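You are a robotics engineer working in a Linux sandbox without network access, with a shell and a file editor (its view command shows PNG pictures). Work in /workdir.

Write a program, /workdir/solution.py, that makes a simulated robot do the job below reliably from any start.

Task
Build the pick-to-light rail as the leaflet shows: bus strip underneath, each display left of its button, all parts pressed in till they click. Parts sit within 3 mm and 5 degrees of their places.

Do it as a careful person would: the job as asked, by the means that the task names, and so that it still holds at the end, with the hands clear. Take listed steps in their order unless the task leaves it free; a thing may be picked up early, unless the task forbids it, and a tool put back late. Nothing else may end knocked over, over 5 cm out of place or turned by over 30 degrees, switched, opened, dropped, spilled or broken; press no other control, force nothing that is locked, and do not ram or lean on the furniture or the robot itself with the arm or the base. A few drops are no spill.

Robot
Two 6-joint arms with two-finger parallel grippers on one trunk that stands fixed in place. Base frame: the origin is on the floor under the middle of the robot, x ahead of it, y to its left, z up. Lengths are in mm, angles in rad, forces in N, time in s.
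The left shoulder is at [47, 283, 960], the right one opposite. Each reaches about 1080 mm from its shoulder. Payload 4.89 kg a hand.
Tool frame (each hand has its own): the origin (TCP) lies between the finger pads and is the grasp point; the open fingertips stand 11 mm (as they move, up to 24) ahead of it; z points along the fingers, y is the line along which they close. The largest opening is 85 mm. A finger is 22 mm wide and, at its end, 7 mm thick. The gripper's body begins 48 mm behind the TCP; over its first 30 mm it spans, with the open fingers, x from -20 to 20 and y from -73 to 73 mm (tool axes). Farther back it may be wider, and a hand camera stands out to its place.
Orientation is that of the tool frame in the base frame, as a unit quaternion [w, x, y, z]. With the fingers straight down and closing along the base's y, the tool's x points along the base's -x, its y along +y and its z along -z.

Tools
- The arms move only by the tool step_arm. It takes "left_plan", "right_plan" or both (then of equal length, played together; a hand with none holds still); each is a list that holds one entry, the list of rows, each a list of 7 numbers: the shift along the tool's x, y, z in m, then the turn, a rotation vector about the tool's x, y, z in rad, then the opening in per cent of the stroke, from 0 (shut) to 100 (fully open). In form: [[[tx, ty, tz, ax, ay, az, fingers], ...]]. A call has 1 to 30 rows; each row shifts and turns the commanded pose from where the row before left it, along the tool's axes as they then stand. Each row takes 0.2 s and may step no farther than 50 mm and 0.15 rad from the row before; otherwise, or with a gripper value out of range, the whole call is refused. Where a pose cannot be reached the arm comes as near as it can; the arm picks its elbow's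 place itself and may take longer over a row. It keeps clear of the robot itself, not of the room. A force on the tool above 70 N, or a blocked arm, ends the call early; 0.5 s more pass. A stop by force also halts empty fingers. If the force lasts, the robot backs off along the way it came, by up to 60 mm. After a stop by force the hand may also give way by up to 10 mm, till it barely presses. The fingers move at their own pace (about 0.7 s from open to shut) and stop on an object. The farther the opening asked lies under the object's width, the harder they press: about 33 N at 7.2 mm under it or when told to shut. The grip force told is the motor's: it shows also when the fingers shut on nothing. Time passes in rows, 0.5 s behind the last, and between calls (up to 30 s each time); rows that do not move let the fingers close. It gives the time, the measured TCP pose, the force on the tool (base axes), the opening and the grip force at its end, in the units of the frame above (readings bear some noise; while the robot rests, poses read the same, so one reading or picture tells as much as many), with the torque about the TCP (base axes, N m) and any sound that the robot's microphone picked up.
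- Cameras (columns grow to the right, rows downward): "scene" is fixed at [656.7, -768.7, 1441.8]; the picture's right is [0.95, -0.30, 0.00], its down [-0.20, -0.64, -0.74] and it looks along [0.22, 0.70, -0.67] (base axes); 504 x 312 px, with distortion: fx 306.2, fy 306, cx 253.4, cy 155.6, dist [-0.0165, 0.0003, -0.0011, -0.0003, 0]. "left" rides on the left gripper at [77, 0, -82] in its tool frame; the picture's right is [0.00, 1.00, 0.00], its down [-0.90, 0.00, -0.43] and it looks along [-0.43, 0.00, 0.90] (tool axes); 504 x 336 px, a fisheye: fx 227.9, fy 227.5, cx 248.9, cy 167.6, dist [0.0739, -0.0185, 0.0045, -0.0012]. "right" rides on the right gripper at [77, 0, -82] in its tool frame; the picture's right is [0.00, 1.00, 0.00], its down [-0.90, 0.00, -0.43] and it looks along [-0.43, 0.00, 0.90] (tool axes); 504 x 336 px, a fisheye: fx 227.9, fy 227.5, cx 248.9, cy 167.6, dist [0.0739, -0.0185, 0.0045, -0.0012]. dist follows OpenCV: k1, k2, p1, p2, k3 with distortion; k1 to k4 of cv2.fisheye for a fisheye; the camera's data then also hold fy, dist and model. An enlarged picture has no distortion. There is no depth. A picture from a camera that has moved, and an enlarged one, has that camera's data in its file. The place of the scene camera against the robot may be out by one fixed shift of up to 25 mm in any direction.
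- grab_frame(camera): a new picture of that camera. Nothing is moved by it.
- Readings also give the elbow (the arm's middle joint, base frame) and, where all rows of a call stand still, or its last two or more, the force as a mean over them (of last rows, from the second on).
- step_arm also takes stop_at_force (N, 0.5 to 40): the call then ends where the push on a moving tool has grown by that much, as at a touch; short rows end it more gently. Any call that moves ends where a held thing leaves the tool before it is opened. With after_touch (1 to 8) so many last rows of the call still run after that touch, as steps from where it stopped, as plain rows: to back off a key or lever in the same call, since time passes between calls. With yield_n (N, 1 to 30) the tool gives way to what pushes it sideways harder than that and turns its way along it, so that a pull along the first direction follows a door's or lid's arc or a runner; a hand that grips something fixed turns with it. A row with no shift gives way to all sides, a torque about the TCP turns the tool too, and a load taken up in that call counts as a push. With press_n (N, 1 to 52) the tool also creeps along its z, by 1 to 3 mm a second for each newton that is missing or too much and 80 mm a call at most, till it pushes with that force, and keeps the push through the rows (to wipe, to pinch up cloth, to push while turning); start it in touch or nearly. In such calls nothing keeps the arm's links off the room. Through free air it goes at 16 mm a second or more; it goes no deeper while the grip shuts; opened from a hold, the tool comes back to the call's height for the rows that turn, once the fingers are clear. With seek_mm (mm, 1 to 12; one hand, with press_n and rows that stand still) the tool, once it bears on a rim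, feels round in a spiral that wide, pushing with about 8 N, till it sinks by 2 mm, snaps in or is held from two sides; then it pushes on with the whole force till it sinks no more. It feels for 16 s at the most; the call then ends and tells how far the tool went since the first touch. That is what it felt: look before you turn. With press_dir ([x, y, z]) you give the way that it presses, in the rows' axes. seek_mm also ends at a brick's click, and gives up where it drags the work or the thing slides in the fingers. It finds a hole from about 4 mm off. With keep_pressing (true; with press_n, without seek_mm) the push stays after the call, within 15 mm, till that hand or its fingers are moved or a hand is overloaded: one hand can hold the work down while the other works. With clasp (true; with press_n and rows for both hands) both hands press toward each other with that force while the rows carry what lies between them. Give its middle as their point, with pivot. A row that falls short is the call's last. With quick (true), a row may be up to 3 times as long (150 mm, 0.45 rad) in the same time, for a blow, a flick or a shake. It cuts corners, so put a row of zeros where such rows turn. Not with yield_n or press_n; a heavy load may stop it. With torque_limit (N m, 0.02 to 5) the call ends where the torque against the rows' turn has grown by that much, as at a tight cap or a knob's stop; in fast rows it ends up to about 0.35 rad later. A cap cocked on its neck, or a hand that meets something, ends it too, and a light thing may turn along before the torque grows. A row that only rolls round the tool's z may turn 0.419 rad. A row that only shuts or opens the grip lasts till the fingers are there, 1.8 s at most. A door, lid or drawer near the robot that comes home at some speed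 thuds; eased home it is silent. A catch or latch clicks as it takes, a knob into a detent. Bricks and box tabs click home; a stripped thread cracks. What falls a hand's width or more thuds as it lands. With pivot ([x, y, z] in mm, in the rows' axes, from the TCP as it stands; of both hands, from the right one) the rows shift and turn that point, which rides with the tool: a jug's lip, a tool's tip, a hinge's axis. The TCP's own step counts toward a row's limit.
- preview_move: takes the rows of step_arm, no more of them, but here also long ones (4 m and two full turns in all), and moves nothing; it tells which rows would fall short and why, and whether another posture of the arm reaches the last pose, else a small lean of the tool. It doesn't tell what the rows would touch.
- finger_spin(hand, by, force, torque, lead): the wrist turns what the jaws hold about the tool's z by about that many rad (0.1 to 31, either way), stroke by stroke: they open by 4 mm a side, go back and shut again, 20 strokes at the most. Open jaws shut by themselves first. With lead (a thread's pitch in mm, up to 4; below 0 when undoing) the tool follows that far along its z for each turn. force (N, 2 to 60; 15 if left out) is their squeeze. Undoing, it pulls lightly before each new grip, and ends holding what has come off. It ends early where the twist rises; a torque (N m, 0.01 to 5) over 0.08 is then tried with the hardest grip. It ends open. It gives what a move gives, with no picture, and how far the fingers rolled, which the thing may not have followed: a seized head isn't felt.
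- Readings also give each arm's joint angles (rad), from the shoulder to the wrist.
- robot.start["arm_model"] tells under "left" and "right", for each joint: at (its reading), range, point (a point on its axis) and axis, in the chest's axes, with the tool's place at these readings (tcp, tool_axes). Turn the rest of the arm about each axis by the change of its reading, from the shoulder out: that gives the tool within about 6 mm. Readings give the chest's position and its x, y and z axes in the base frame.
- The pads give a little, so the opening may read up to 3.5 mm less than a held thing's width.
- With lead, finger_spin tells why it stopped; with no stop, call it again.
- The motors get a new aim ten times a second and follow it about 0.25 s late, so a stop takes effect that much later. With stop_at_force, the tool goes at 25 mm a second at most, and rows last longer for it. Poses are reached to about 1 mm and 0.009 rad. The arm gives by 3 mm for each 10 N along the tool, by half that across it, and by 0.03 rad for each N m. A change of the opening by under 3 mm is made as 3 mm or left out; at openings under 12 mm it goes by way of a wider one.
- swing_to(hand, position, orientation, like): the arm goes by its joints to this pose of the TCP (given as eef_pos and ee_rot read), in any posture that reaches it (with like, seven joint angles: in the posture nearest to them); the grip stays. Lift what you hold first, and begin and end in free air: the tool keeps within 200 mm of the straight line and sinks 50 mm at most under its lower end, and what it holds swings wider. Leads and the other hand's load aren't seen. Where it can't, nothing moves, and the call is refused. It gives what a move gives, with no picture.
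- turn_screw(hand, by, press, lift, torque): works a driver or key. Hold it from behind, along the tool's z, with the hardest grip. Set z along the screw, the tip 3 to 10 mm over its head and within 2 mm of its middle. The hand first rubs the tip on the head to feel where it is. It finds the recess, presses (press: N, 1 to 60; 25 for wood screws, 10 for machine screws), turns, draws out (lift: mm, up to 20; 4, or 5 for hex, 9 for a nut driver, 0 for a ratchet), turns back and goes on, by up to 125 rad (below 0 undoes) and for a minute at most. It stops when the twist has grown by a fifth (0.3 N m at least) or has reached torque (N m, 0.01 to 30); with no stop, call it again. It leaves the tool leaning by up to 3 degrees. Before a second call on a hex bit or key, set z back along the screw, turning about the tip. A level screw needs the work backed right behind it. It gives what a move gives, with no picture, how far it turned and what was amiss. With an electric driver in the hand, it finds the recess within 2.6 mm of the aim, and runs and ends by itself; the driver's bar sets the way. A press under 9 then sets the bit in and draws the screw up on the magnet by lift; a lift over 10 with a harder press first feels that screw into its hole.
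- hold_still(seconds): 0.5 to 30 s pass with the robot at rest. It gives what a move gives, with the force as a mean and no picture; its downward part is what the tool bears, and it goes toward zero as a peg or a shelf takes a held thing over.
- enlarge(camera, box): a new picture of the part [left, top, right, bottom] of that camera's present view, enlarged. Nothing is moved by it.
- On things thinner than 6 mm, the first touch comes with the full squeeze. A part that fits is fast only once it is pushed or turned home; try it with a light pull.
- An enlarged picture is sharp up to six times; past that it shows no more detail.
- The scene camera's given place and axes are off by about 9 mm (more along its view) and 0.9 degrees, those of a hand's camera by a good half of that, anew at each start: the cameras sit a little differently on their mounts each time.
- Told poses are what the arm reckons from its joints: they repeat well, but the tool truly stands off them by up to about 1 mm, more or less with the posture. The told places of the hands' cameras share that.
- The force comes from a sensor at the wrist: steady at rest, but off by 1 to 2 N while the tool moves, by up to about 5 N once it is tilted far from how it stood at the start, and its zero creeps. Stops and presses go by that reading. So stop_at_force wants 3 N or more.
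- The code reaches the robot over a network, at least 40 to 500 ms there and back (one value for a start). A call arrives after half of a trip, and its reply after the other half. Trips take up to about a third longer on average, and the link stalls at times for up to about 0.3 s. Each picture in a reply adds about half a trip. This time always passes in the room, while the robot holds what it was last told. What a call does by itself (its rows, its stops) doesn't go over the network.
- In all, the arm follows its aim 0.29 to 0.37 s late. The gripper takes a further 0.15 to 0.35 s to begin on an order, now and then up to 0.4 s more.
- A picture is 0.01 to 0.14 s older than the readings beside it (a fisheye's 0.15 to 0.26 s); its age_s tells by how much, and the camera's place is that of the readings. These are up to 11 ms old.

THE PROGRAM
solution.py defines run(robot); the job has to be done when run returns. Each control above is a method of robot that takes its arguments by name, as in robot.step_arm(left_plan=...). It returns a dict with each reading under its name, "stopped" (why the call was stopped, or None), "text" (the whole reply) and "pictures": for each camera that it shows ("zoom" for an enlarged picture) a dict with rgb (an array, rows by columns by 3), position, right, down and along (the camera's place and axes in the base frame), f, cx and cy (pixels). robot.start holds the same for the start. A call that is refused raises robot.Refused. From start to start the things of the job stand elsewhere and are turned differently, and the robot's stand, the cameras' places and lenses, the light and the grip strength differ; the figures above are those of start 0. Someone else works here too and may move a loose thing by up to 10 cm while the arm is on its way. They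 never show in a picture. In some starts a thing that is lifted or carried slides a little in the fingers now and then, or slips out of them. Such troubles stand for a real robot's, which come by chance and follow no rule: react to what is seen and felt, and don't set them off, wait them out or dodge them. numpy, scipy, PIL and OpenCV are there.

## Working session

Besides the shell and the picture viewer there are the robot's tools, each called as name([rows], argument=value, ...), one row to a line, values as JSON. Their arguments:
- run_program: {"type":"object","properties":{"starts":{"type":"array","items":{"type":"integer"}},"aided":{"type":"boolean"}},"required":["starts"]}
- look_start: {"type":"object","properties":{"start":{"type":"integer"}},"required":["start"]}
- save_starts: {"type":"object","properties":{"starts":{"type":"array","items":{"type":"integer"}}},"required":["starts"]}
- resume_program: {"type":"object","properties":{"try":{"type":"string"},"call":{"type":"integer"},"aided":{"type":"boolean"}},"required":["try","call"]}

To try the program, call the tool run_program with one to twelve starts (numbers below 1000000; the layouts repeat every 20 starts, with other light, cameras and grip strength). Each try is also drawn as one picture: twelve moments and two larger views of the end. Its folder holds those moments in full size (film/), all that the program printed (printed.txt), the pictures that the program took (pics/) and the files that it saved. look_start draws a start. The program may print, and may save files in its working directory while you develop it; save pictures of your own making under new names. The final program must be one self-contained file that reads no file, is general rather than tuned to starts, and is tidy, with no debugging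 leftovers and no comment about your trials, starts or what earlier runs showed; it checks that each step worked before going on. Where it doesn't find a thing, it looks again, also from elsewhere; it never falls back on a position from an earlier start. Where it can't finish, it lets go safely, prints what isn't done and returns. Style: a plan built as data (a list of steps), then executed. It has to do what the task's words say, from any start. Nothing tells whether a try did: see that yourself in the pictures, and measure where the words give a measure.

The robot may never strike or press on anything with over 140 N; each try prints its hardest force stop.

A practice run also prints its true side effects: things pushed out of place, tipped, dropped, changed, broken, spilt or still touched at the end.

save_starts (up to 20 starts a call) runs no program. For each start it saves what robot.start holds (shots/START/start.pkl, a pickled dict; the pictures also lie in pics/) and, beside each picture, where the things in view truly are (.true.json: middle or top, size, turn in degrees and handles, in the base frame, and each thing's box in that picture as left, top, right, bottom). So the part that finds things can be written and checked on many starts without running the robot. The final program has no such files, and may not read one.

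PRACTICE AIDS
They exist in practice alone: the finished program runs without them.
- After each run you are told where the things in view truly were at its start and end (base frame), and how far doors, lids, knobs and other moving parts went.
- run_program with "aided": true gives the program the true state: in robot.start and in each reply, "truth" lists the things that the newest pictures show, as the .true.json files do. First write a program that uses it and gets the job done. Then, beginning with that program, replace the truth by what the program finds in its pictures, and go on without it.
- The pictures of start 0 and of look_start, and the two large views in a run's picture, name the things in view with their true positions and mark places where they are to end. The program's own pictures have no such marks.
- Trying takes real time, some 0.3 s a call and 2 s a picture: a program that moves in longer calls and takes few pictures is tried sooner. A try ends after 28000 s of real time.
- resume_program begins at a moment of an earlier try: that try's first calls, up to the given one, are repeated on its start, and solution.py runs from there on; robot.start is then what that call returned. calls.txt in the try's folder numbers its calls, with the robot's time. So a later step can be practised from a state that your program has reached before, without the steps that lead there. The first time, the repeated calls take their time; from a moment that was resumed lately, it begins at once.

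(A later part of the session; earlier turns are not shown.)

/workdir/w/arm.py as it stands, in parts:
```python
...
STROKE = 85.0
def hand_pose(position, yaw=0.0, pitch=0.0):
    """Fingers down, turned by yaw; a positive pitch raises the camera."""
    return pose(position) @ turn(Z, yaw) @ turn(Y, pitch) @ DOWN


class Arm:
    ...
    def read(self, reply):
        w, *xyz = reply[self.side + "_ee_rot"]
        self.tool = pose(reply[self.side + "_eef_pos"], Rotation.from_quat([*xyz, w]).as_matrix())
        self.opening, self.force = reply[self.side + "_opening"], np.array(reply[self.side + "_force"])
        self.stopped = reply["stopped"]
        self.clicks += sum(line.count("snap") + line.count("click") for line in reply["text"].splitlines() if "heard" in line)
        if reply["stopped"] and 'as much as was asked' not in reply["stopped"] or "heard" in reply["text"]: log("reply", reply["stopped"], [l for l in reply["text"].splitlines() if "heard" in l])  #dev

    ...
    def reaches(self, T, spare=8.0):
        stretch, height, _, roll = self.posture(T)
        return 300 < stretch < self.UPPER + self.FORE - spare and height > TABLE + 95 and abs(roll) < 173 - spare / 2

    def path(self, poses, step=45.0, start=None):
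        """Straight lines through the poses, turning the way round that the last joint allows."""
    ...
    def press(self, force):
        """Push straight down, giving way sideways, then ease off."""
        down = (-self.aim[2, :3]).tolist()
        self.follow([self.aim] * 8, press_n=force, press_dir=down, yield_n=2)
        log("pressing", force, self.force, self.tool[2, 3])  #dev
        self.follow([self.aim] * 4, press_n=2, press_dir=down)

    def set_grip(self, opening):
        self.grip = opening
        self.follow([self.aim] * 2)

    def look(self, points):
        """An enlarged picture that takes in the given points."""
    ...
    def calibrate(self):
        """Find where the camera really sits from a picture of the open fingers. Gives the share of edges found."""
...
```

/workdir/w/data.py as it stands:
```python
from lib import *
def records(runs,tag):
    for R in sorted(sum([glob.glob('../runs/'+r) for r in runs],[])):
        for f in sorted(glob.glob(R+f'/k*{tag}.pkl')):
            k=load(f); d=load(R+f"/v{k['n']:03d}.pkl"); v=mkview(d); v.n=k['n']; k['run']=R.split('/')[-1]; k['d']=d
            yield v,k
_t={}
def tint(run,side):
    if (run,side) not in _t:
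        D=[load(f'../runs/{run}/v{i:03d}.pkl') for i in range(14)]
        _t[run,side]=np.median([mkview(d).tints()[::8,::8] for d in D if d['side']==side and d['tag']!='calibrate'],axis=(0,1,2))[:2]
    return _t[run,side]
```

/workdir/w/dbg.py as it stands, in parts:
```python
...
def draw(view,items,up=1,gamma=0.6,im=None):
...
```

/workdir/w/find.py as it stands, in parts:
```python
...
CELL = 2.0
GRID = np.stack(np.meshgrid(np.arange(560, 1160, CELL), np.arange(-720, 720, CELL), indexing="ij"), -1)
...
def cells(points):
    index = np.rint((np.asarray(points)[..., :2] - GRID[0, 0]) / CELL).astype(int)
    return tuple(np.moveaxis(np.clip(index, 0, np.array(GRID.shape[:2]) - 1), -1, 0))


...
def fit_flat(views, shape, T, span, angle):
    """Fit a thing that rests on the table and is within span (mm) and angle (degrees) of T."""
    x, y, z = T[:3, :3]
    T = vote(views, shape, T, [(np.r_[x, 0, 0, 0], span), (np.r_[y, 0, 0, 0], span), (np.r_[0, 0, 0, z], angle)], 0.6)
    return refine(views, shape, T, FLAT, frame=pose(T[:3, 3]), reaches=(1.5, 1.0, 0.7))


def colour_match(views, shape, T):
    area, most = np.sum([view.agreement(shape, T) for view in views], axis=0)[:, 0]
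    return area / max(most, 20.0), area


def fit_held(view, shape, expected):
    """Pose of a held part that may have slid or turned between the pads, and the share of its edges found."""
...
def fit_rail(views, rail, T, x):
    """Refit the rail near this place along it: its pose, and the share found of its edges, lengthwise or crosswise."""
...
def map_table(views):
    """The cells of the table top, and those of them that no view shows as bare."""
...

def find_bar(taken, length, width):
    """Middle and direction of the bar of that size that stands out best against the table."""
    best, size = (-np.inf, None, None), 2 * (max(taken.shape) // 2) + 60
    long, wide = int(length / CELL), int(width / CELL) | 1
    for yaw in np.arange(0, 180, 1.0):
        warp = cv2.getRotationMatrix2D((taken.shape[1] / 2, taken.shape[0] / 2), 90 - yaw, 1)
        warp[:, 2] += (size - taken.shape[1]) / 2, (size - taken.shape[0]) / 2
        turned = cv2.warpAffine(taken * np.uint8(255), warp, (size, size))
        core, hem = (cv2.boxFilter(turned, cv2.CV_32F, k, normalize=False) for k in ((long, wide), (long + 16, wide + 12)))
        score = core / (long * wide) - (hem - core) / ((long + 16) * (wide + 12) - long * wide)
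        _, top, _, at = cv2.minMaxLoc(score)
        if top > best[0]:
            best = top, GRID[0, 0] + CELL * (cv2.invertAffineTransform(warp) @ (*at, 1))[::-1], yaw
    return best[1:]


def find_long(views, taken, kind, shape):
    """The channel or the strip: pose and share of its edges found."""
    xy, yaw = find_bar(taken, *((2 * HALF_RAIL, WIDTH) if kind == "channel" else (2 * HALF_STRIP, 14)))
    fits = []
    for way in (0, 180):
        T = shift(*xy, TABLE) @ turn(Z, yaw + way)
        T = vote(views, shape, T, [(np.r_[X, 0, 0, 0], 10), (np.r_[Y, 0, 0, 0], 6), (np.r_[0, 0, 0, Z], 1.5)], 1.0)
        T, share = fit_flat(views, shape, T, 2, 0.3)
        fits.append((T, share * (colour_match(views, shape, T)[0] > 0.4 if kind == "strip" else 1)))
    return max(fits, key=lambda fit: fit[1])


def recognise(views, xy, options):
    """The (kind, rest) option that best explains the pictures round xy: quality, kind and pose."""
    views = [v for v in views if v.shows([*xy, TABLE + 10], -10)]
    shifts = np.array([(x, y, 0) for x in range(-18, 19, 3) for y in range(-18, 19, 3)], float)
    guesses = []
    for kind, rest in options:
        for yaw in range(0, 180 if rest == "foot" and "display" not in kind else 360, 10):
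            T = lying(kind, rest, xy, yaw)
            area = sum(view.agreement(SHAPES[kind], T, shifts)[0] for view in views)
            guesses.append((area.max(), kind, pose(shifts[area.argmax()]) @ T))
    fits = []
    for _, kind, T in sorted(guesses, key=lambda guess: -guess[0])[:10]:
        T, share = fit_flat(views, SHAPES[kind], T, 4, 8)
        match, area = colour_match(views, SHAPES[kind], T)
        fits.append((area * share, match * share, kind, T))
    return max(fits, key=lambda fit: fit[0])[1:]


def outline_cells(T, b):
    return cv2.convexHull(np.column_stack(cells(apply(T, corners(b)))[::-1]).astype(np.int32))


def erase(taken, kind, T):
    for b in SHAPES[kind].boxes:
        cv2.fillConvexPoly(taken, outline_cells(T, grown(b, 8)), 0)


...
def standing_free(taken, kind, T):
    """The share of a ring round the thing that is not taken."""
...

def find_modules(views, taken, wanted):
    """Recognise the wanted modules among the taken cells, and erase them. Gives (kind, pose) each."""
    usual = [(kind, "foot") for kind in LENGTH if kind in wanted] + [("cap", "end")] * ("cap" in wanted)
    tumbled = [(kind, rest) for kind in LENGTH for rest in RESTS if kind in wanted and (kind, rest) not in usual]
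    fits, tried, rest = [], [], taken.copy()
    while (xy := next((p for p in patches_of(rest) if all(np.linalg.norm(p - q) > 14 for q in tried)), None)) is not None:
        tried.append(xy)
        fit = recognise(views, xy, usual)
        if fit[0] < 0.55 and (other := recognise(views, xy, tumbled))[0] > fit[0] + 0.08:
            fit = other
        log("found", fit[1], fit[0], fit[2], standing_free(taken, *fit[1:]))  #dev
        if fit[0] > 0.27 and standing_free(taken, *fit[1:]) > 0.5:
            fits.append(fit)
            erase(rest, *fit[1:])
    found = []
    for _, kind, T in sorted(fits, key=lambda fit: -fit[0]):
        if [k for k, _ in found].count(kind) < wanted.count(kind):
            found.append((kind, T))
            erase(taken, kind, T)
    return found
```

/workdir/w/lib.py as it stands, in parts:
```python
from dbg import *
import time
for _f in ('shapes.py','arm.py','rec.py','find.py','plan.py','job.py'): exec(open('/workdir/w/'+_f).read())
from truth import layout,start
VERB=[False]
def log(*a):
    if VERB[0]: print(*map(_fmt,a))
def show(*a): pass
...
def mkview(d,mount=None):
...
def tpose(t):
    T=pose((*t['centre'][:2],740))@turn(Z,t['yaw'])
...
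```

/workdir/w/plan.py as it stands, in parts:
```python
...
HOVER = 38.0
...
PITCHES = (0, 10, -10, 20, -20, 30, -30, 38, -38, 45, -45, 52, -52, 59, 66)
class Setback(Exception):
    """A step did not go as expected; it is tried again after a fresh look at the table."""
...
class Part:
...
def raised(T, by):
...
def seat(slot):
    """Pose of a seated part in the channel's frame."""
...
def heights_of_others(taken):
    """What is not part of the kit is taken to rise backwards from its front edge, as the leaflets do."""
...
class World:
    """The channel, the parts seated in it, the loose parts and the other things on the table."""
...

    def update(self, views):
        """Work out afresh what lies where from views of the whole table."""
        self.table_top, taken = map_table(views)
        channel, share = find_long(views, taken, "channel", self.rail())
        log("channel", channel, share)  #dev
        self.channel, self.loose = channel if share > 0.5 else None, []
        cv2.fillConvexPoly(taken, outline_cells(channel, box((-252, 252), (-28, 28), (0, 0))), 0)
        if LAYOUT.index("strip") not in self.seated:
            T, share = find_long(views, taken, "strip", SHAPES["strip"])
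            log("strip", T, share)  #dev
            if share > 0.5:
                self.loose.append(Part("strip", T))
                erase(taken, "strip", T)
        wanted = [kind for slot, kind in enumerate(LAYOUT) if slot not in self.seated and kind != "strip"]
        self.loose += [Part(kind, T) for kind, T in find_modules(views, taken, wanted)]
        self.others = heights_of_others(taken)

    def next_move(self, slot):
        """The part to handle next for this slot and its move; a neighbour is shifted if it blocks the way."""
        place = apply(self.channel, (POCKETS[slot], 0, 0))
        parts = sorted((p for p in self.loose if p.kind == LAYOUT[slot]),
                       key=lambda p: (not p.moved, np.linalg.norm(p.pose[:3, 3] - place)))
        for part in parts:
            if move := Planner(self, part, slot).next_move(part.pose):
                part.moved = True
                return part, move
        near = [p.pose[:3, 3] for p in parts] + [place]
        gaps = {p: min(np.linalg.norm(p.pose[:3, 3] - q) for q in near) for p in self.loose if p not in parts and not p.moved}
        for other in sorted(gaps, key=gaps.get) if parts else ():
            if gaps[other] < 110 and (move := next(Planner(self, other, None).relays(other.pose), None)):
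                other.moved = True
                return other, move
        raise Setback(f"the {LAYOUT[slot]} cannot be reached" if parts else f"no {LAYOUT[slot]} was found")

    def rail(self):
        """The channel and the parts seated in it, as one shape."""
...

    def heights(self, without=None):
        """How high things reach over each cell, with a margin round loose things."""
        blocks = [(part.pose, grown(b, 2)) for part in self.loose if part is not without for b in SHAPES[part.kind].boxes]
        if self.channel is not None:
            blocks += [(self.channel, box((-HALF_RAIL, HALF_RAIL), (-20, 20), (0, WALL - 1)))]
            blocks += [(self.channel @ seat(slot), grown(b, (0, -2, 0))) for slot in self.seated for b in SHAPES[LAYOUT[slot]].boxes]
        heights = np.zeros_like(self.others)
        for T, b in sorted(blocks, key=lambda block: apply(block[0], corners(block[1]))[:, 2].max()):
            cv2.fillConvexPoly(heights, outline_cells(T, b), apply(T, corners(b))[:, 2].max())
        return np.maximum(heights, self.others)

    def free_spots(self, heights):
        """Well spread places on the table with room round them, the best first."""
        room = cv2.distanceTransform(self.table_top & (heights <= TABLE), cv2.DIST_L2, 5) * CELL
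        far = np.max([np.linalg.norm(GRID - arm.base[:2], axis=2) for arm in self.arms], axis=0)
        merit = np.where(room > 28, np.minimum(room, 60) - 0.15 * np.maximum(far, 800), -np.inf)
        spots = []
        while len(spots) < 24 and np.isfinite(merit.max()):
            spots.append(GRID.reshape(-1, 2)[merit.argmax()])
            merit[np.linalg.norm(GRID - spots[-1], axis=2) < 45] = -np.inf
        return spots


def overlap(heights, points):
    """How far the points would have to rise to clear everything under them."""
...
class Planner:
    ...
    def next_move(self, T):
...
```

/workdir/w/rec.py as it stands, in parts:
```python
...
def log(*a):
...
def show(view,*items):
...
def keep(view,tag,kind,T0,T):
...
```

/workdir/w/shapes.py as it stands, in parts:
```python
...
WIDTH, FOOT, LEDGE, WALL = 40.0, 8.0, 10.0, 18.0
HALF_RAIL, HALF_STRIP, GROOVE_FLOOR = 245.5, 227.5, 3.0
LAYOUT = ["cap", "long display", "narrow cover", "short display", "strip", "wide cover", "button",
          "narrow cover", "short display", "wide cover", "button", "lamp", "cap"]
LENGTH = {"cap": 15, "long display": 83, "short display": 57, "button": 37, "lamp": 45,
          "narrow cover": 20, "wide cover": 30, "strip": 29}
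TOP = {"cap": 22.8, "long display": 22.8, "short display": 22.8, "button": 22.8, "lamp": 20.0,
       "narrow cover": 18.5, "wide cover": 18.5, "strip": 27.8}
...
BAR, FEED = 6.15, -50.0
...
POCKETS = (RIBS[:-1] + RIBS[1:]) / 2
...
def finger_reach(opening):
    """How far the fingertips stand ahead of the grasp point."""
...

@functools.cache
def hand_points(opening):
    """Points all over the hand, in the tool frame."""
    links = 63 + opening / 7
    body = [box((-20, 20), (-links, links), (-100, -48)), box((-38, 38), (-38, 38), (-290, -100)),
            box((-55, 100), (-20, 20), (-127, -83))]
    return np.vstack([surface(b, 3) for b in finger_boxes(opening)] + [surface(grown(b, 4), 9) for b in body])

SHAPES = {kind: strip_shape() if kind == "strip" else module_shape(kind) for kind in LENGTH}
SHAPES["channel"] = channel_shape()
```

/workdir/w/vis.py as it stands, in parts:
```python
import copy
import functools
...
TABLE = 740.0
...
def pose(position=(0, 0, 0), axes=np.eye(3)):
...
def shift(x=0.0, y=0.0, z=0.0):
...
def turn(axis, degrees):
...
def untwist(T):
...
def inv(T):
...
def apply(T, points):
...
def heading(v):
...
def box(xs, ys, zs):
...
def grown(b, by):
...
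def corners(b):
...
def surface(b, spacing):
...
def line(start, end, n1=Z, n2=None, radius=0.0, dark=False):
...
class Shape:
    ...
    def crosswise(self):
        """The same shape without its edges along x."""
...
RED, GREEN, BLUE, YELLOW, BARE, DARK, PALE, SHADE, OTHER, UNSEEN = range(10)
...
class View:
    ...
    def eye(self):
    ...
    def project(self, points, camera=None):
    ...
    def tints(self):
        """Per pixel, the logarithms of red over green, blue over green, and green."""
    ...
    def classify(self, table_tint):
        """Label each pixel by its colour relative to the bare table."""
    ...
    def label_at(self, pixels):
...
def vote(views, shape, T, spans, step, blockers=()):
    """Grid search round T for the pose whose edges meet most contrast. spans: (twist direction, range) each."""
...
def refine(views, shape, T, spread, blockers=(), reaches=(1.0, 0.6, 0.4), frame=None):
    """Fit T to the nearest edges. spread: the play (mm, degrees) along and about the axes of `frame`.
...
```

```bash
cd /workdir/w && python - <<'E'
s=open('find.py').read()
old=s[s.index('def find_bar'):s.index('def recognise')]
new='''def find_bar(taken, length, width):
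    """Middle and direction of the bar of that size that stands out best against the table."""
    best, size = (-np.inf, None, None), 2 * (max(taken.shape) // 2) + 60
    long, wide = int(length / CELL), int(width / CELL) | 1
    for yaw in np.arange(0, 180, 1.0):
        warp = cv2.getRotationMatrix2D((taken.shape[1] / 2, taken.shape[0] / 2), 90 - yaw, 1)
        warp[:, 2] += (size - taken.shape[1]) / 2, (size - taken.shape[0]) / 2
        turned = cv2.warpAffine(taken * np.uint8(255), warp, (size, size))
        core, hem = (cv2.boxFilter(turned, cv2.CV_32F, k, normalize=False) for k in ((long, wide), (long + 16, wide + 12)))
        score = core / (long * wide) - (hem - core) / ((long + 16) * (wide + 12) - long * wide)
        _, top, _, at = cv2.minMaxLoc(score)
        if top > best[0]:
            best = top, GRID[0, 0] + CELL * (cv2.invertAffineTransform(warp) @ (*at, 1))[::-1], yaw
    return best[1:]


def fit_long(views, shape, T, angle):
    """Fit a long thing that lies level, roughly at T."""
    T = vote(views, shape, T, [(np.r_[X, 0, 0, 0], 10), (np.r_[Y, 0, 0, 0], 7), (np.r_[0, 0, 0, Z], angle)], 1.0)
    return fit_flat(views, shape, T, 2, 0.3)


def find_channel(views, taken, rail):
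    """Pose of the channel and the share of its edges found. The spacing of its ribs tells which end has the arrow."""
    xy, yaw = find_bar(taken, 2 * HALF_RAIL, WIDTH)
    fits = [fit_long(views, rail, shift(*xy, TABLE) @ turn(Z, yaw + way), 1.5) for way in (0, 180)]
    return max(fits, key=lambda fit: refine(views, rail.crosswise(), fit[0], np.zeros(6), reaches=[1.0])[1])


def find_strip(views, taken):
    """Pose of the strip, on the table or on the channel, and the share of its edges found. The search begins at its green block."""
    tops = np.dstack([GRID, np.full(GRID.shape[:2], TABLE + TOP["strip"])])
    green = np.any([view.label_at(view.project(tops)) == GREEN for view in views], axis=0).astype(np.uint8)
    _, _, sizes, middles = cv2.connectedComponentsWithStats(green)
    solid = cv2.blur(cv2.morphologyEx(taken, cv2.MORPH_CLOSE, np.ones((7, 7))).astype(np.float32), (5, 5))
    shape, bar, guesses = SHAPES["strip"], np.linspace(-HALF_STRIP * X, HALF_STRIP * X, 100), []
    for middle in middles[1:][sizes[1:, cv2.CC_STAT_AREA] > 40]:
        block = shift(*(GRID[0, 0] + CELL * middle[::-1]), TABLE)
        covers = [solid[cells(apply(block @ turn(Z, yaw) @ shift(-FEED), bar))].mean() for yaw in np.arange(0, 360, 0.5)]
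        guesses.append((max(covers), block @ turn(Z, 0.5 * gaussian_filter1d(covers, 2, mode="wrap").argmax())))
    best = np.eye(4), 0.0
    for level, (_, block), way in itertools.product((0, 4, 10, 17), sorted(guesses, key=lambda guess: -guess[0])[:2], (0, 180)):
        T, share = fit_long(views, shape, block @ turn(Z, way) @ shift(-FEED, 0, level), 3)
        if level:
            T, share = refine(views, shape, T, [2, 2, 4, 10, 2, 1], reaches=(2.5, 1.5, 1.0, 0.7))
        if share > best[1] and colour_match(views, shape, T)[0] > 0.4:
            best = T, share
        if best[1] > 0.7 and way:
            break
    return best


'''
s=s.replace(old,new)
open('find.py','w').write(s)

s=open('plan.py').read()
old=s[s.index('    def update('):s.index('    def next_move(self, slot)')]
new='''    def update(self, views):
        """Work out afresh what lies where from views of the whole table."""
        self.table_top, taken = map_table(views)
        channel, share = find_channel(views, taken, self.rail())
        log("channel", channel, share)  #dev
        if share < 0.4:
            raise Setback("the channel was not found")
        self.channel, self.loose = channel, []
        if LAYOUT.index("strip") not in self.seated:
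            T, share = find_strip(views, taken)
            log("strip", T, share)  #dev
            if share > 0.45:
                self.loose.append(Part("strip", T))
                erase(taken, "strip", T)
        taken &= ~self.along_rail(8)
        wanted = [kind for slot, kind in enumerate(LAYOUT) if slot not in self.seated and kind != "strip"]
        self.loose += [Part(kind, T) for kind, T in find_modules(views, taken, wanted, self.along_rail(-3))]
        self.others = np.minimum(heights_of_others(taken), np.where(self.along_rail(55), TABLE + 45, np.inf), dtype=np.float32)

    def along_rail(self, margin):
        """The cells that the channel covers, with a margin."""
        ground = grown(box((-HALF_RAIL, HALF_RAIL), (-WIDTH / 2, WIDTH / 2), (0, 0)), margin)
        return cv2.fillConvexPoly(np.zeros_like(self.table_top), outline_cells(self.channel, ground), 1)

    def misses(self, kind):
        """Whether a part of this kind is neither seated nor seen lying about."""
        return [*(part.kind for part in self.loose), *(LAYOUT[slot] for slot in self.seated)].count(kind) < LAYOUT.count(kind)

'''
s=s.replace(old,new)
old=s[s.index('    def heights(self'):s.index('    def free_spots')]
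new='''    def kit_heights(self, without=None):
        """How high the kit reaches over each cell, with a margin round loose parts."""
        blocks = [(part.pose, grown(b, 2)) for part in self.loose if part is not without for b in SHAPES[part.kind].boxes]
        if self.channel is not None:
            blocks += [(self.channel, box((-HALF_RAIL, HALF_RAIL), (-20, 20), (0, WALL - 1)))]
            blocks += [(self.channel @ seat(slot), grown(b, (0, -2, 0))) for slot in self.seated for b in SHAPES[LAYOUT[slot]].boxes]
        heights = np.zeros_like(self.others)
        for T, b in sorted(blocks, key=lambda block: apply(block[0], corners(block[1]))[:, 2].max()):
            cv2.fillConvexPoly(heights, outline_cells(T, b), apply(T, corners(b))[:, 2].max())
        return heights

    def heights(self, without=None):
        return np.maximum(self.kit_heights(without), self.others)

'''
s=s.replace(old,new)
open('plan.py','w').write(s)

s=open('find.py').read()
s=s.replace('''def find_modules(views, taken, wanted):
    """Recognise the wanted modules among the taken cells, and erase them. Gives (kind, pose) each."""''','''def find_modules(views, taken, wanted, barred):
    """Recognise the wanted modules among the taken cells, and erase them. Gives (kind, pose) each.
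    None of them can lie on the table in the barred cells."""''')
s=s.replace('''        if fit[0] > 0.27 and standing_free(taken, *fit[1:]) > 0.5:''','''        if fit[0] > 0.27 and standing_free(taken, *fit[1:]) > 0.5 and not barred[cells(apply(fit[2], body_points(fit[1])))].any():''')
open('find.py','w').write(s)
s=open('plan.py').read()
bp='''@functools.cache
def body_points(kind):
    return np.vstack([surface(b, 5) for b in SHAPES[kind].boxes])


'''
s=s.replace(bp,''); open('plan.py','w').write(s)
s=open('shapes.py').read()
s=s.replace('SHAPES = {kind',bp+'SHAPES = {kind'); open('shapes.py','w').write(s)
s=open('arm.py').read()
s=s.replace('''line.count("snap") + line.count("click") for''','''line.count("snap") for''')
open('arm.py','w').write(s)
E
cat > job.py <<'E'


# ---------------------------------------------------------------- doing the job

# Where the hands stand to look over the table (x, change of y, z); each new survey takes the next of these.
STANDPOINTS = ((820, 0, 1040), (790, -70, 1020), (810, 60, 1030))
NUDGES = ((0, 0), (0, 0), (0.8, 0), (-0.8, 0), (0, 0.8), (0, -0.8))
# Where the fingertips push on a part, clear of its knob: place along the rail, opening, turn of the hand.
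PUSH = {"long display": (-12, 0, 0), "short display": (-12, 0, 90), "button": (0, 29, 0), "lamp": (0, 35, 0),
        "cap": (0, 0, 90), "narrow cover": (0, 0, 90), "wide cover": (0, 0, 90)}


@dataclass
class Load:
    """A held part, the move that it is making, and its pose in the tool frame."""
    part: Part
    move: Move
    pose: np.ndarray


def window(middle, half):
    return corners(box(*[(m - half, m + half) for m in middle[:2]], (middle[2], middle[2])))


class Job:
    def __init__(self, robot):
        self.arms = [Arm(robot, side) for side in ("left", "right")]
        self.world = World(self.arms)
        self.standpoints = itertools.cycle(STANDPOINTS)
        self.load = None
        self.left_behind = None     # kind and place of a part that left the hand and is not known to be home

    # ---- moving about

    def park(self, arms=None):
        for arm in self.arms if arms is None else arms:
            home = hand_pose((480, 560 * arm.sign, 1040))
            if np.abs(arm.aim - home).max() > 5:
                self.travel(arm, home)

    def use(self, arm, opening):
        self.park([other for other in self.arms if other is not arm])
        arm.grip = opening

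    def travel(self, arm, goal):
        """Go to the goal, low but clear of everything."""
        load, start, points = self.load, arm.aim, hand_points(int(max(arm.grip, arm.opening)))
        if load:
            points = np.vstack([points, apply(load.pose, body_points(load.part.kind))])
        heights = self.world.heights(without=load and load.part)

        def drawn_in(T, limit):
            out = np.array([min(T[0, 3], limit), T[1, 3]]) - arm.base[:2]
            xy = arm.base[:2] + out * min(1, 830 / np.linalg.norm(out))
            return hand_pose((*xy, T[2, 3]), heading(T[:3, 1]) - 90)

        routes = [[goal]] + [[drawn_in(start, x), drawn_in(goal, x), goal] for x in (860, 760, 680, 620)]
        for ceiling, route in itertools.product((110, 400), routes):
            level = max(T[2, 3] + overlap(heights, apply(T, points)) for T in arm.path(route, 10)) + 12
            way = [raised(T, max(level - T[2, 3], 0)) for T in [start, *route]]
            if level < TABLE + ceiling and all(arm.reaches(T, 0) for T in arm.path(way)[2:]):
                way = way[int(level <= start[2, 3]):] + [goal] * int(level > goal[2, 3])
                log("travel", arm.side, len(route), level - TABLE)  #dev
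                if not arm.move(*way):
                    log("stopped at", start, arm.tool, goal, arm.opening)  #dev
                    raise Setback(f"the arm was stopped on its way: {arm.stopped}")
                return
        raise Setback("there is no clear way for the arm")

    def over_rail(self, point, turns):
        """An arm and a pose for its hand with the shut fingertips at this point of the channel's frame."""
        heights, channel = self.world.heights(), self.world.channel
        arms = sorted(self.arms, key=lambda arm: arm.aim[0, 3] < 520)
        for pitch, arm, yaw in itertools.product(PITCHES[:7], arms, turns):
            tool = hand_pose(apply(channel, point), heading(channel[:3, 0]) + yaw, pitch) @ shift(z=-finger_reach(0))
            if arm.reaches(tool) and arm.reaches(raised(tool, 60)) and overlap(heights, apply(raised(tool, 28), hand_points(0))) < 0:
                return arm, tool
        raise Setback("the rail is out of reach")

    # ---- looking

    def survey(self):
        """Look over the whole table with both hands and work out what lies where."""
        views, (near, aside, height) = [], next(self.standpoints)
        for arm in sorted(self.arms, key=lambda arm: arm.aim[0, 3] < 520):
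            self.use(arm, STROKE)
            mine = []
            for y in (110, 330, 550):
                self.travel(arm, hand_pose((near, (y + aside) * arm.sign, height), -90 * arm.sign))
                arm.calibrated = arm.calibrated or arm.calibrate() > 0.9
                mine += [arm.look(window((x, y * arm.sign, TABLE), 160)) for x in (730, 940)]
            arm.table_tint = np.median([view.tints()[::8, ::8] for view in mine], axis=(0, 1, 2))[:2]
            for view in mine:
                view.pose = view.tool @ arm.mount
                view.classify(arm.table_tint)
            views += mine
        self.world.update(views)

    def see_in_hand(self):
        """Measure how the held part sits between the fingers."""
        load = self.load
        arm, shape = load.move.arm, SHAPES[load.part.kind]
        self.check_grip()
        view = arm.look(apply(arm.tool @ load.pose, corners(grown(shape.boxes[0], 12))))
        view.classify(arm.table_tint)
        T, share = fit_held(view, shape, view.tool @ load.pose)
        E = view.tool @ load.pose; pads = pose(apply(E, shape.boxes[0].mean(0)), view.tool[:3, :3]); log("in hand", load.part.kind, share, untwist(inv(pads) @ T @ inv(E) @ pads)); show(view, (shape, T)); keep(view, "hand", load.part.kind, E, T)  #dev
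        if share < 0.45:
            raise Setback(f"the {load.part.kind} was not seen in the hand")
        load.pose = inv(view.tool) @ T

    def see_rail(self, arm, slot, half, kind, T):
        """Refit the channel's pose near this slot, past a part at T. Gives the view and that pose."""
        world, x = self.world, POCKETS[slot]
        view = arm.look(window(apply(world.channel, (x, 0, WALL)), half))
        view.blockers.append((T, [grown(b, 1.5) for b in SHAPES[kind].boxes]))
        channel, share = fit_rail([view], world.rail(), world.channel, x)
        log("rail", share, untwist(inv(world.channel @ shift(x)) @ channel @ shift(x))); show(view, (world.rail(), channel)); keep(view, "rail", list(world.seated), world.channel, channel)  #dev
        if share < 0.33:
            raise Setback("the channel is no longer where it was")
        world.channel = shift(*apply(channel, (x, 0, 0))[:2], TABLE) @ turn(Z, heading(channel[:3, 0])) @ shift(-x)
        return view, channel

    def seen_home(self, arm, slot):
        """Whether the part in this slot is seen to sit right down in its seat."""
        kind, shape = LAYOUT[slot], SHAPES[LAYOUT[slot]]
        view, channel = self.see_rail(arm, slot, 50 + LENGTH[kind] / 2, kind, self.world.channel @ seat(slot))
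        view.blockers[-1] = channel, self.world.rail().boxes
        T = vote([view], shape, channel @ seat(slot) @ shift(z=3), [(np.r_[Z, 0, 0, 0], 5)], 0.3)
        middle = pose(shape.boxes[0].mean(0))
        T, share = refine([view], shape, T, [0.4, 0.4, 3, 2, 2, 1], frame=T @ middle)
        error = untwist(inv(channel @ seat(slot) @ middle) @ T @ middle)
        log("seat", kind, share, error); show(view, (shape, T)); keep(view, "seat", kind, channel @ seat(slot), T)  #dev
        return share > 0.65 and np.abs(error).max() < (1.5 if kind == "strip" else 0.8)

    # ---- handling

    def check_grip(self):
        if self.load.move.arm.opening < self.load.move.width - 6:
            raise Setback(f"the {self.load.part.kind} has slipped out of the fingers")

    def pick(self, part, move):
        arm, shape = move.arm, SHAPES[part.kind]
        self.use(arm, move.opening)
        self.travel(arm, raised(move.grasp, HOVER))
        view = arm.look(window(apply(part.pose, shape.boxes[0].mean(0)), 58))
        view.classify(arm.table_tint)
        T, _ = fit_flat([view], shape, part.pose, 8, 4)
        T, share = refine([view], shape, T, [2, 2, 1, 0.3, 0.3, 2], frame=pose(apply(T, shape.boxes[0].mean(0))))
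        match = colour_match([view], shape, T)[0]
        log("pick", part.kind, arm.side, share, match, untwist(inv(part.pose) @ T)); show(view, (shape, T)); keep(view, "pick", part.kind, part.pose, T)  #dev
        if share < 0.5 or match < 0.2:
            raise Setback(f"the {part.kind} is no longer where it was")
        grasp, part.pose = T @ inv(part.pose) @ move.grasp, T
        arm.move(raised(grasp, 26), step=15)
        if not arm.move(grasp, step=5, stop_at_force=8):
            raise Setback(f"the fingers met something beside the {part.kind}")
        arm.set_grip(0)
        log("gripped", arm.opening - move.width, arm.force, untwist(inv(grasp) @ arm.tool))  #dev
        if not -5 < arm.opening - move.width < 2:
            raise Setback(f"the {part.kind} was not gripped")
        held = inv(arm.tool) @ grasp @ move.hold
        self.load = Load(part, move, shift(y=-apply(held, shape.boxes[0].mean(0))[1]) @ held)

    def let_go(self, arm, opening, rise=30):
        self.load = None
        arm.set_grip(min(opening, STROKE))
        arm.move(raised(arm.aim, rise), step=15)

    def set_down(self, target):
        load, arm = self.load, self.load.move.arm
        self.travel(arm, raised(target @ inv(load.pose), 15))
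        self.see_in_hand()
        end = target @ inv(load.pose)
        arm.move(raised(end, 8), step=10)
        arm.move(raised(end, -7), step=2, stop_at_force=4)
        log("set down", bool(arm.stopped), untwist(inv(target) @ arm.tool @ load.pose))  #dev
        if arm.tool[2, 3] > end[2, 3] + 5:
            raise Setback(f"something is in the way of the {load.part.kind}")
        load.part.pose = target
        self.let_go(arm, load.move.width + 8)

    def insert(self, slot):
        """Lower the held part into its pocket, press it and let go. True if it clicked."""
        load, world = self.load, self.world
        arm, kind = load.move.arm, load.part.kind
        seated = inv(world.channel) @ load.move.target
        for nudge in NUDGES:
            self.travel(arm, raised(world.channel @ seated @ inv(load.pose), 28))
            self.see_in_hand()
            _, channel = self.see_rail(arm, slot, 130 if kind == "strip" else 75, kind, arm.tool @ load.pose)
            end, clicks = channel @ shift(*nudge) @ seated @ inv(load.pose), arm.clicks
            arm.move(raised(end, 18), step=10)
            arm.move(raised(end, -3), step=2.5, stop_at_force=5)
            log("touch", bool(arm.stopped), untwist(inv(end @ load.pose) @ arm.tool @ load.pose))  #dev
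            self.check_grip()
            arm.press(10 if kind == "strip" else 26)
            log("press", 26, arm.clicks - clicks, arm.force, untwist(inv(end @ load.pose) @ arm.tool @ load.pose))  #dev
            # Beside a narrow cover the pads may land on its neighbours, which by then hold it in line.
            if arm.clicks > clicks or arm.tool[2, 3] - end[2, 3] < {"strip": 2.5, "narrow cover": 13.5}.get(kind, 6):
                self.left_behind = kind, arm.tool[:3, 3]
                world.loose.remove(load.part)
                self.let_go(arm, load.move.width + 7)
                return arm.clicks > clicks
        raise Setback(f"the {kind} does not go into its pocket")

    def push_home(self, slot):
        """Press a part that stands in its pocket with the fingertips. True if it clicked or is seen to be home."""
        kind = LAYOUT[slot]
        along, opening, yaw = PUSH[kind]
        point = POCKETS[slot] + along, 0, LEDGE + TOP[kind]
        arm, tool = self.over_rail(point, (yaw, yaw + 180))
        self.use(arm, 50)
        self.travel(arm, raised(tool, HOVER))
        _, channel = self.see_rail(arm, slot, 50 + LENGTH[kind] / 2, kind, self.world.channel @ seat(slot) @ shift(z=2))
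        end, clicks = pose(apply(channel, point), tool[:3, :3]) @ shift(z=-finger_reach(opening)), arm.clicks
        arm.set_grip(opening)
        touched = not arm.move(raised(end, 14), step=5, stop_at_force=5) or not arm.move(raised(end, -3), step=2.5, stop_at_force=5)
        log("push touch", arm.tool[2, 3] - end[2, 3], touched)  #dev
        for force in (40, 50):
            if touched and arm.clicks == clicks and arm.tool[2, 3] < end[2, 3] + 9:
                arm.press(force)
                log("pushed", arm.clicks - clicks, arm.tool[2, 3] - end[2, 3])  #dev
        arm.move(raised(arm.aim, HOVER), step=15)
        arm.set_grip(50)
        return arm.clicks > clicks or touched and self.seen_home(arm, slot)

    def comb(self, near):
        """Feel for a stray part near this place on the rail, by shutting the fingers across it just above what
        belongs there. Gives the arm that has got hold of one, or None."""
        world = self.world
        heights, local = world.kit_heights(), apply(inv(world.channel), np.dstack([GRID, world.others]))
        stations = [x for x in (*POCKETS, *(near + np.arange(-108, 109, 18))) if abs(x - near) < 110 and abs(x) < HALF_RAIL + 20]
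        for x in sorted(stations, key=lambda x: abs(x - near)):
            beside = local[(np.abs(local[..., 0] - x) < 11) & (np.abs(local[..., 1]) < 70) & (local[..., 2] > 0), 1]
            y = np.median(beside) - 12 * np.sign(np.median(beside)) if len(beside) else 0
            swath = (np.abs(local[..., 0] - x) < 12) & (np.abs(local[..., 1] - y) < 48)
            arm, tool = self.over_rail((x, y, max(heights[swath].max() - TABLE, WALL) + 2.5), (0, 180))
            self.use(arm, STROKE)
            self.travel(arm, raised(tool, 45))
            arm.move(raised(tool, 10 * abs(tool[2, 0])), step=5, stop_at_force=5)
            arm.set_grip(0)
            log("comb", x, y, tool, arm.tool[2, 3] - tool[2, 3], arm.opening, arm.force)  #dev
            if arm.opening > 5:
                return arm
            arm.move(raised(arm.aim, 45), step=15)

    def put_aside(self, arm):
        """Lift a part that is held anyhow and lower it on to a free spot of the table."""
        world = self.world
        arm.move(raised(arm.aim, 60), step=10)
        spots = [pose((*spot, TABLE + 20), arm.aim[:3, :3]) for spot in world.free_spots(world.heights())]
        spot = next((T for T in spots if arm.reaches(T) and arm.reaches(raised(T, 90))), None)
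        if spot is None:
            raise Setback("there is no room on the table")
        self.travel(arm, raised(spot, 90))
        arm.move(spot, step=4, stop_at_force=4)
        log("put aside", arm.tool, arm.opening, arm.stopped)  #dev
        self.let_go(arm, arm.opening + 25, 60)

    def reclaim(self, slot):
        """Deal with a part that has gone missing at the rail. True if it could be pushed home where it stood."""
        kind, place = self.left_behind
        x, y, _ = apply(inv(self.world.channel), place)
        if kind == "strip" or not self.world.misses(kind) or abs(y) > 130:
            return False
        if kind == LAYOUT[slot] and abs(x - POCKETS[slot]) < 60 and self.push_home(slot):
            return True
        arm = self.comb(x)
        if not arm:
            raise Setback(f"the {kind} was not found again")
        self.put_aside(arm)
        self.survey()
        if self.world.misses(kind):
            raise Setback(f"the {kind} was not found again")
        return False

    def fit(self, slot):
        """Take the part for this slot to its seat, by way of the table where it needs another grip."""
        kind = LAYOUT[slot]
        if not (self.left_behind and self.reclaim(slot)):
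            while True:
                part, move = self.world.next_move(slot)
                log("move", part.kind, slot, move.arm.side, move.final, move.opening, move.grasp, move.target)  #dev
                self.pick(part, move)
                if move.final:
                    break
                self.set_down(move.target)
            if not (self.insert(slot) or (self.seen_home(move.arm, slot) if kind == "strip" else self.push_home(slot))):
                raise Setback(f"the {kind} is not home")
        self.world.seated.append(slot)
        self.left_behind = None

    def recover(self):
        """Put back what is still held, open the hands and lift them clear."""
        load = self.load
        if load:
            self.left_behind = load.part.kind, load.move.arm.tool[:3, 3]
            with contextlib.suppress(Setback):
                load.move.arm.set_grip(0)
                self.check_grip()
                self.set_down(load.part.pose)
        self.load = None
        for arm in self.arms:
            if arm.aim[2, 3] < TABLE + 120:
                self.let_go(arm, max(arm.opening + 8, 30), HOVER)


# The leaflet's order: strip, displays, lamp and buttons, then caps and covers.
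ORDER = ["strip", "long display", "short display", "lamp", "button", "cap", "wide cover", "narrow cover"]
PLAN = ([("find the channel and the parts", Job.survey, ())]
        + [(f"fit the {kind} in place {slot + 1} from the arrow", Job.fit, (slot,))
           for kind in ORDER for slot in range(len(LAYOUT)) if LAYOUT[slot] == kind]
        + [("take the hands clear", Job.park, ())])
ATTEMPTS = 7


def carry_out(robot, job, step):
    """Try one step of the plan, with a fresh look at the table after each setback. True if it got done."""
    name, action, arguments = step
    for attempt in range(ATTEMPTS):
        try:
            if attempt and action is Job.fit:
                job.survey()
            action(job, *arguments)
            return True
        except (Setback, robot.Refused) as setback:
            print(f"{name}: {setback}")
            log("SETBACK", name, setback)  #dev
            job.recover()
    return False


def run(robot):
    job = Job(robot)
    for index, step in enumerate(PLAN):
        if not carry_out(robot, job, step):
            print("Not done:", "; ".join(name for name, _, _ in PLAN[index:-1]))
            carry_out(robot, job, PLAN[-1])
            return
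    print("The rail is built.")
E
sed -i 's/^import copy/import contextlib\nimport copy/' vis.py
cat > t5.py <<'E'
from data import *
out=[]
for v,k in records(['018*','017_start[27]'],'rail'):
    if k['d']['tag']!='see_seat' or (len(k['kind'])<11 and k['n']%4): continue
    w=World([]); w.seated=list(k['kind']); v.blockers=k['blockers']; mid=apply(inv(k['T']),v.tool[:3,3])[0]
    T,sh=fit_rail([v],w.rail(),k['T0'],mid); out.append((round(sh,2),k['run'],k['n'],len(w.seated),untwist(inv(k['T0']@shift(mid))@T@shift(mid))[:3]))
print(len(out)); [print(*o) for o in sorted(out,key=lambda o:o[0])[:12]]
E
python t5.py > t5.txt & python ts.py 018_start12 018_start15 018_start9 018_start1 018_start17 017_start2 017_start7 010_start3 010_start6 010_start10; wait; cat t5.txt
```

```text
018_start12 13 [0.93, 0.75] ['lamp 0.42/1.00'] 28
018_start15 13 [0.97, 0.98] ['FALSE wide cover 0.41/0.45 [984. 266.]', 'FALSE wide cover 0.39/0.37 [1022.  -29.]', 'FALSE wide cover 0.30/0.72 [1145.  168.]'] 35
018_start9 13 [0.76, 0.82] ['FALSE wide cover 0.11/0.53 [1165.   64.]', 'FALSE wide cover 0.49/0.44 [1022.  450.]', 'FALSE lamp 0.26/1.00 [1180. -536.]'] 40
018_start1 13 [0.93, 0.88] ['FALSE wide cover 0.49/0.27 [1046.  276.]'] 31
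018_start17 13 [0.96, 0.89] ['FALSE wide cover 0.36/0.83 [1164.  162.]', 'FALSE wide cover 0.44/0.57 [990. 250.]', 'FALSE wide cover 0.37/0.32 [1000.  280.]'] 32
017_start2 13 [0.82, 0.83] [] 13
017_start7 13 [0.92, 0.92] [] 13
010_start3 13 [0.9, 0.88] ['lamp 0.45/1.00', 'FALSE cap 0.04/0.86 [ 740. -517.]', 'FALSE long display 0.24/1.00 [1174. -392.]'] 31
010_start6 13 [0.87, 0.82] ['FALSE wide cover 0.29/0.36 [1050. -392.]', 'FALSE wide cover 0.51/0.40 [1057.  402.]'] 34
010_start10 13 [0.94, 0.9] ['short display 0.69/0.87', 'FALSE wide cover 0.48/0.37 [1007.  504.]'] 27
41
0.0 018_start4 52 7 [-0.01 -0.61 -0.72]
0.0 018_start8 60 7 [-0.02 -1.99 -1.71]
0.0 018_start9 72 8 [ 0.01 -0.92 -1.26]
0.33 018_start9 88 12 [ 0.28 -6.46  0.46]
0.48 018_start9 89 12 [1.83 0.07 0.11]
0.53 018_start15 72 12 [0.39 0.17 0.36]
0.56 018_start17 72 12 [-0.53 -4.57 -1.03]
0.59 018_start15 73 12 [ 0.49 -0.55 -0.18]
0.6 018_start8 79 11 [-1.39 -0.72 -1.05]
0.61 018_start1 90 12 [ 0.02 -0.36 -0.72]
0.61 018_start17 73 12 [0.07 1.06 0.15]
0.62 018_start5 70 11 [-2.15 -1.22 -0.84]
```

```bash
cd /workdir/w && cat > t5.py <<'E'
from data import *
ims=[]
for run,n in (('018_start9',88),('018_start17',72),('018_start4',52)):
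    k=load(f'../runs/{run}/k{n:03d}rail.pkl'); v=mkview(load(f'../runs/{run}/v{n:03d}.pkl')); v.blockers=k['blockers']
    w=World([]); w.seated=list(k['kind']); mid=apply(inv(k['T']),v.tool[:3,3])[0]; rail=w.rail()
    T,sh=fit_rail([v],rail,k['T0'],mid); im=draw(v,[(rail,T)],gamma=.6); ims.append(im)
    print(untwist(inv(k['T0']@shift(mid))@k['T']@shift(mid))[:3])
    for dy in range(-7,8,1):
        T,s=refine([v],rail,k['T0']@shift(0,dy),[2,2,1,.3,.2,.5],frame=k['T0']@shift(mid,0,WALL)); print(dy,round(s,2),end='; ')
    print()
cv2.imwrite('x.png',np.hstack(ims)[...,::-1])
E
python t5.py
```

```text
[-1.82 -0.57  0.  ]
-7 0.33; -6 0.43; -5 0.19; -4 0.18; -3 0.2; -2 0.38; -1 0.53; 0 0.59; 1 0.49; 2 0.26; 3 0.15; 4 0.15; 5 0.32; 6 0.32; 7 0.45; 
[ 0.1  -5.05  0.59]
-7 0.27; -6 0.39; -5 0.57; -4 0.52; -3 0.52; -2 0.33; -1 0.25; 0 0.3; 1 0.3; 2 0.48; 3 0.31; 4 0.25; 5 0.25; 6 0.18; 7 0.18; 
[-0.01 -0.61 -0.72]
-7 0.06; -6 0.04; -5 0.21; -4 0.14; -3 0.12; -2 0.5; -1 1.0; 0 1.0; 1 0.52; 2 0.05; 3 0.05; 4 0.05; 5 0.07; 6 0.15; 7 0.1; 
```

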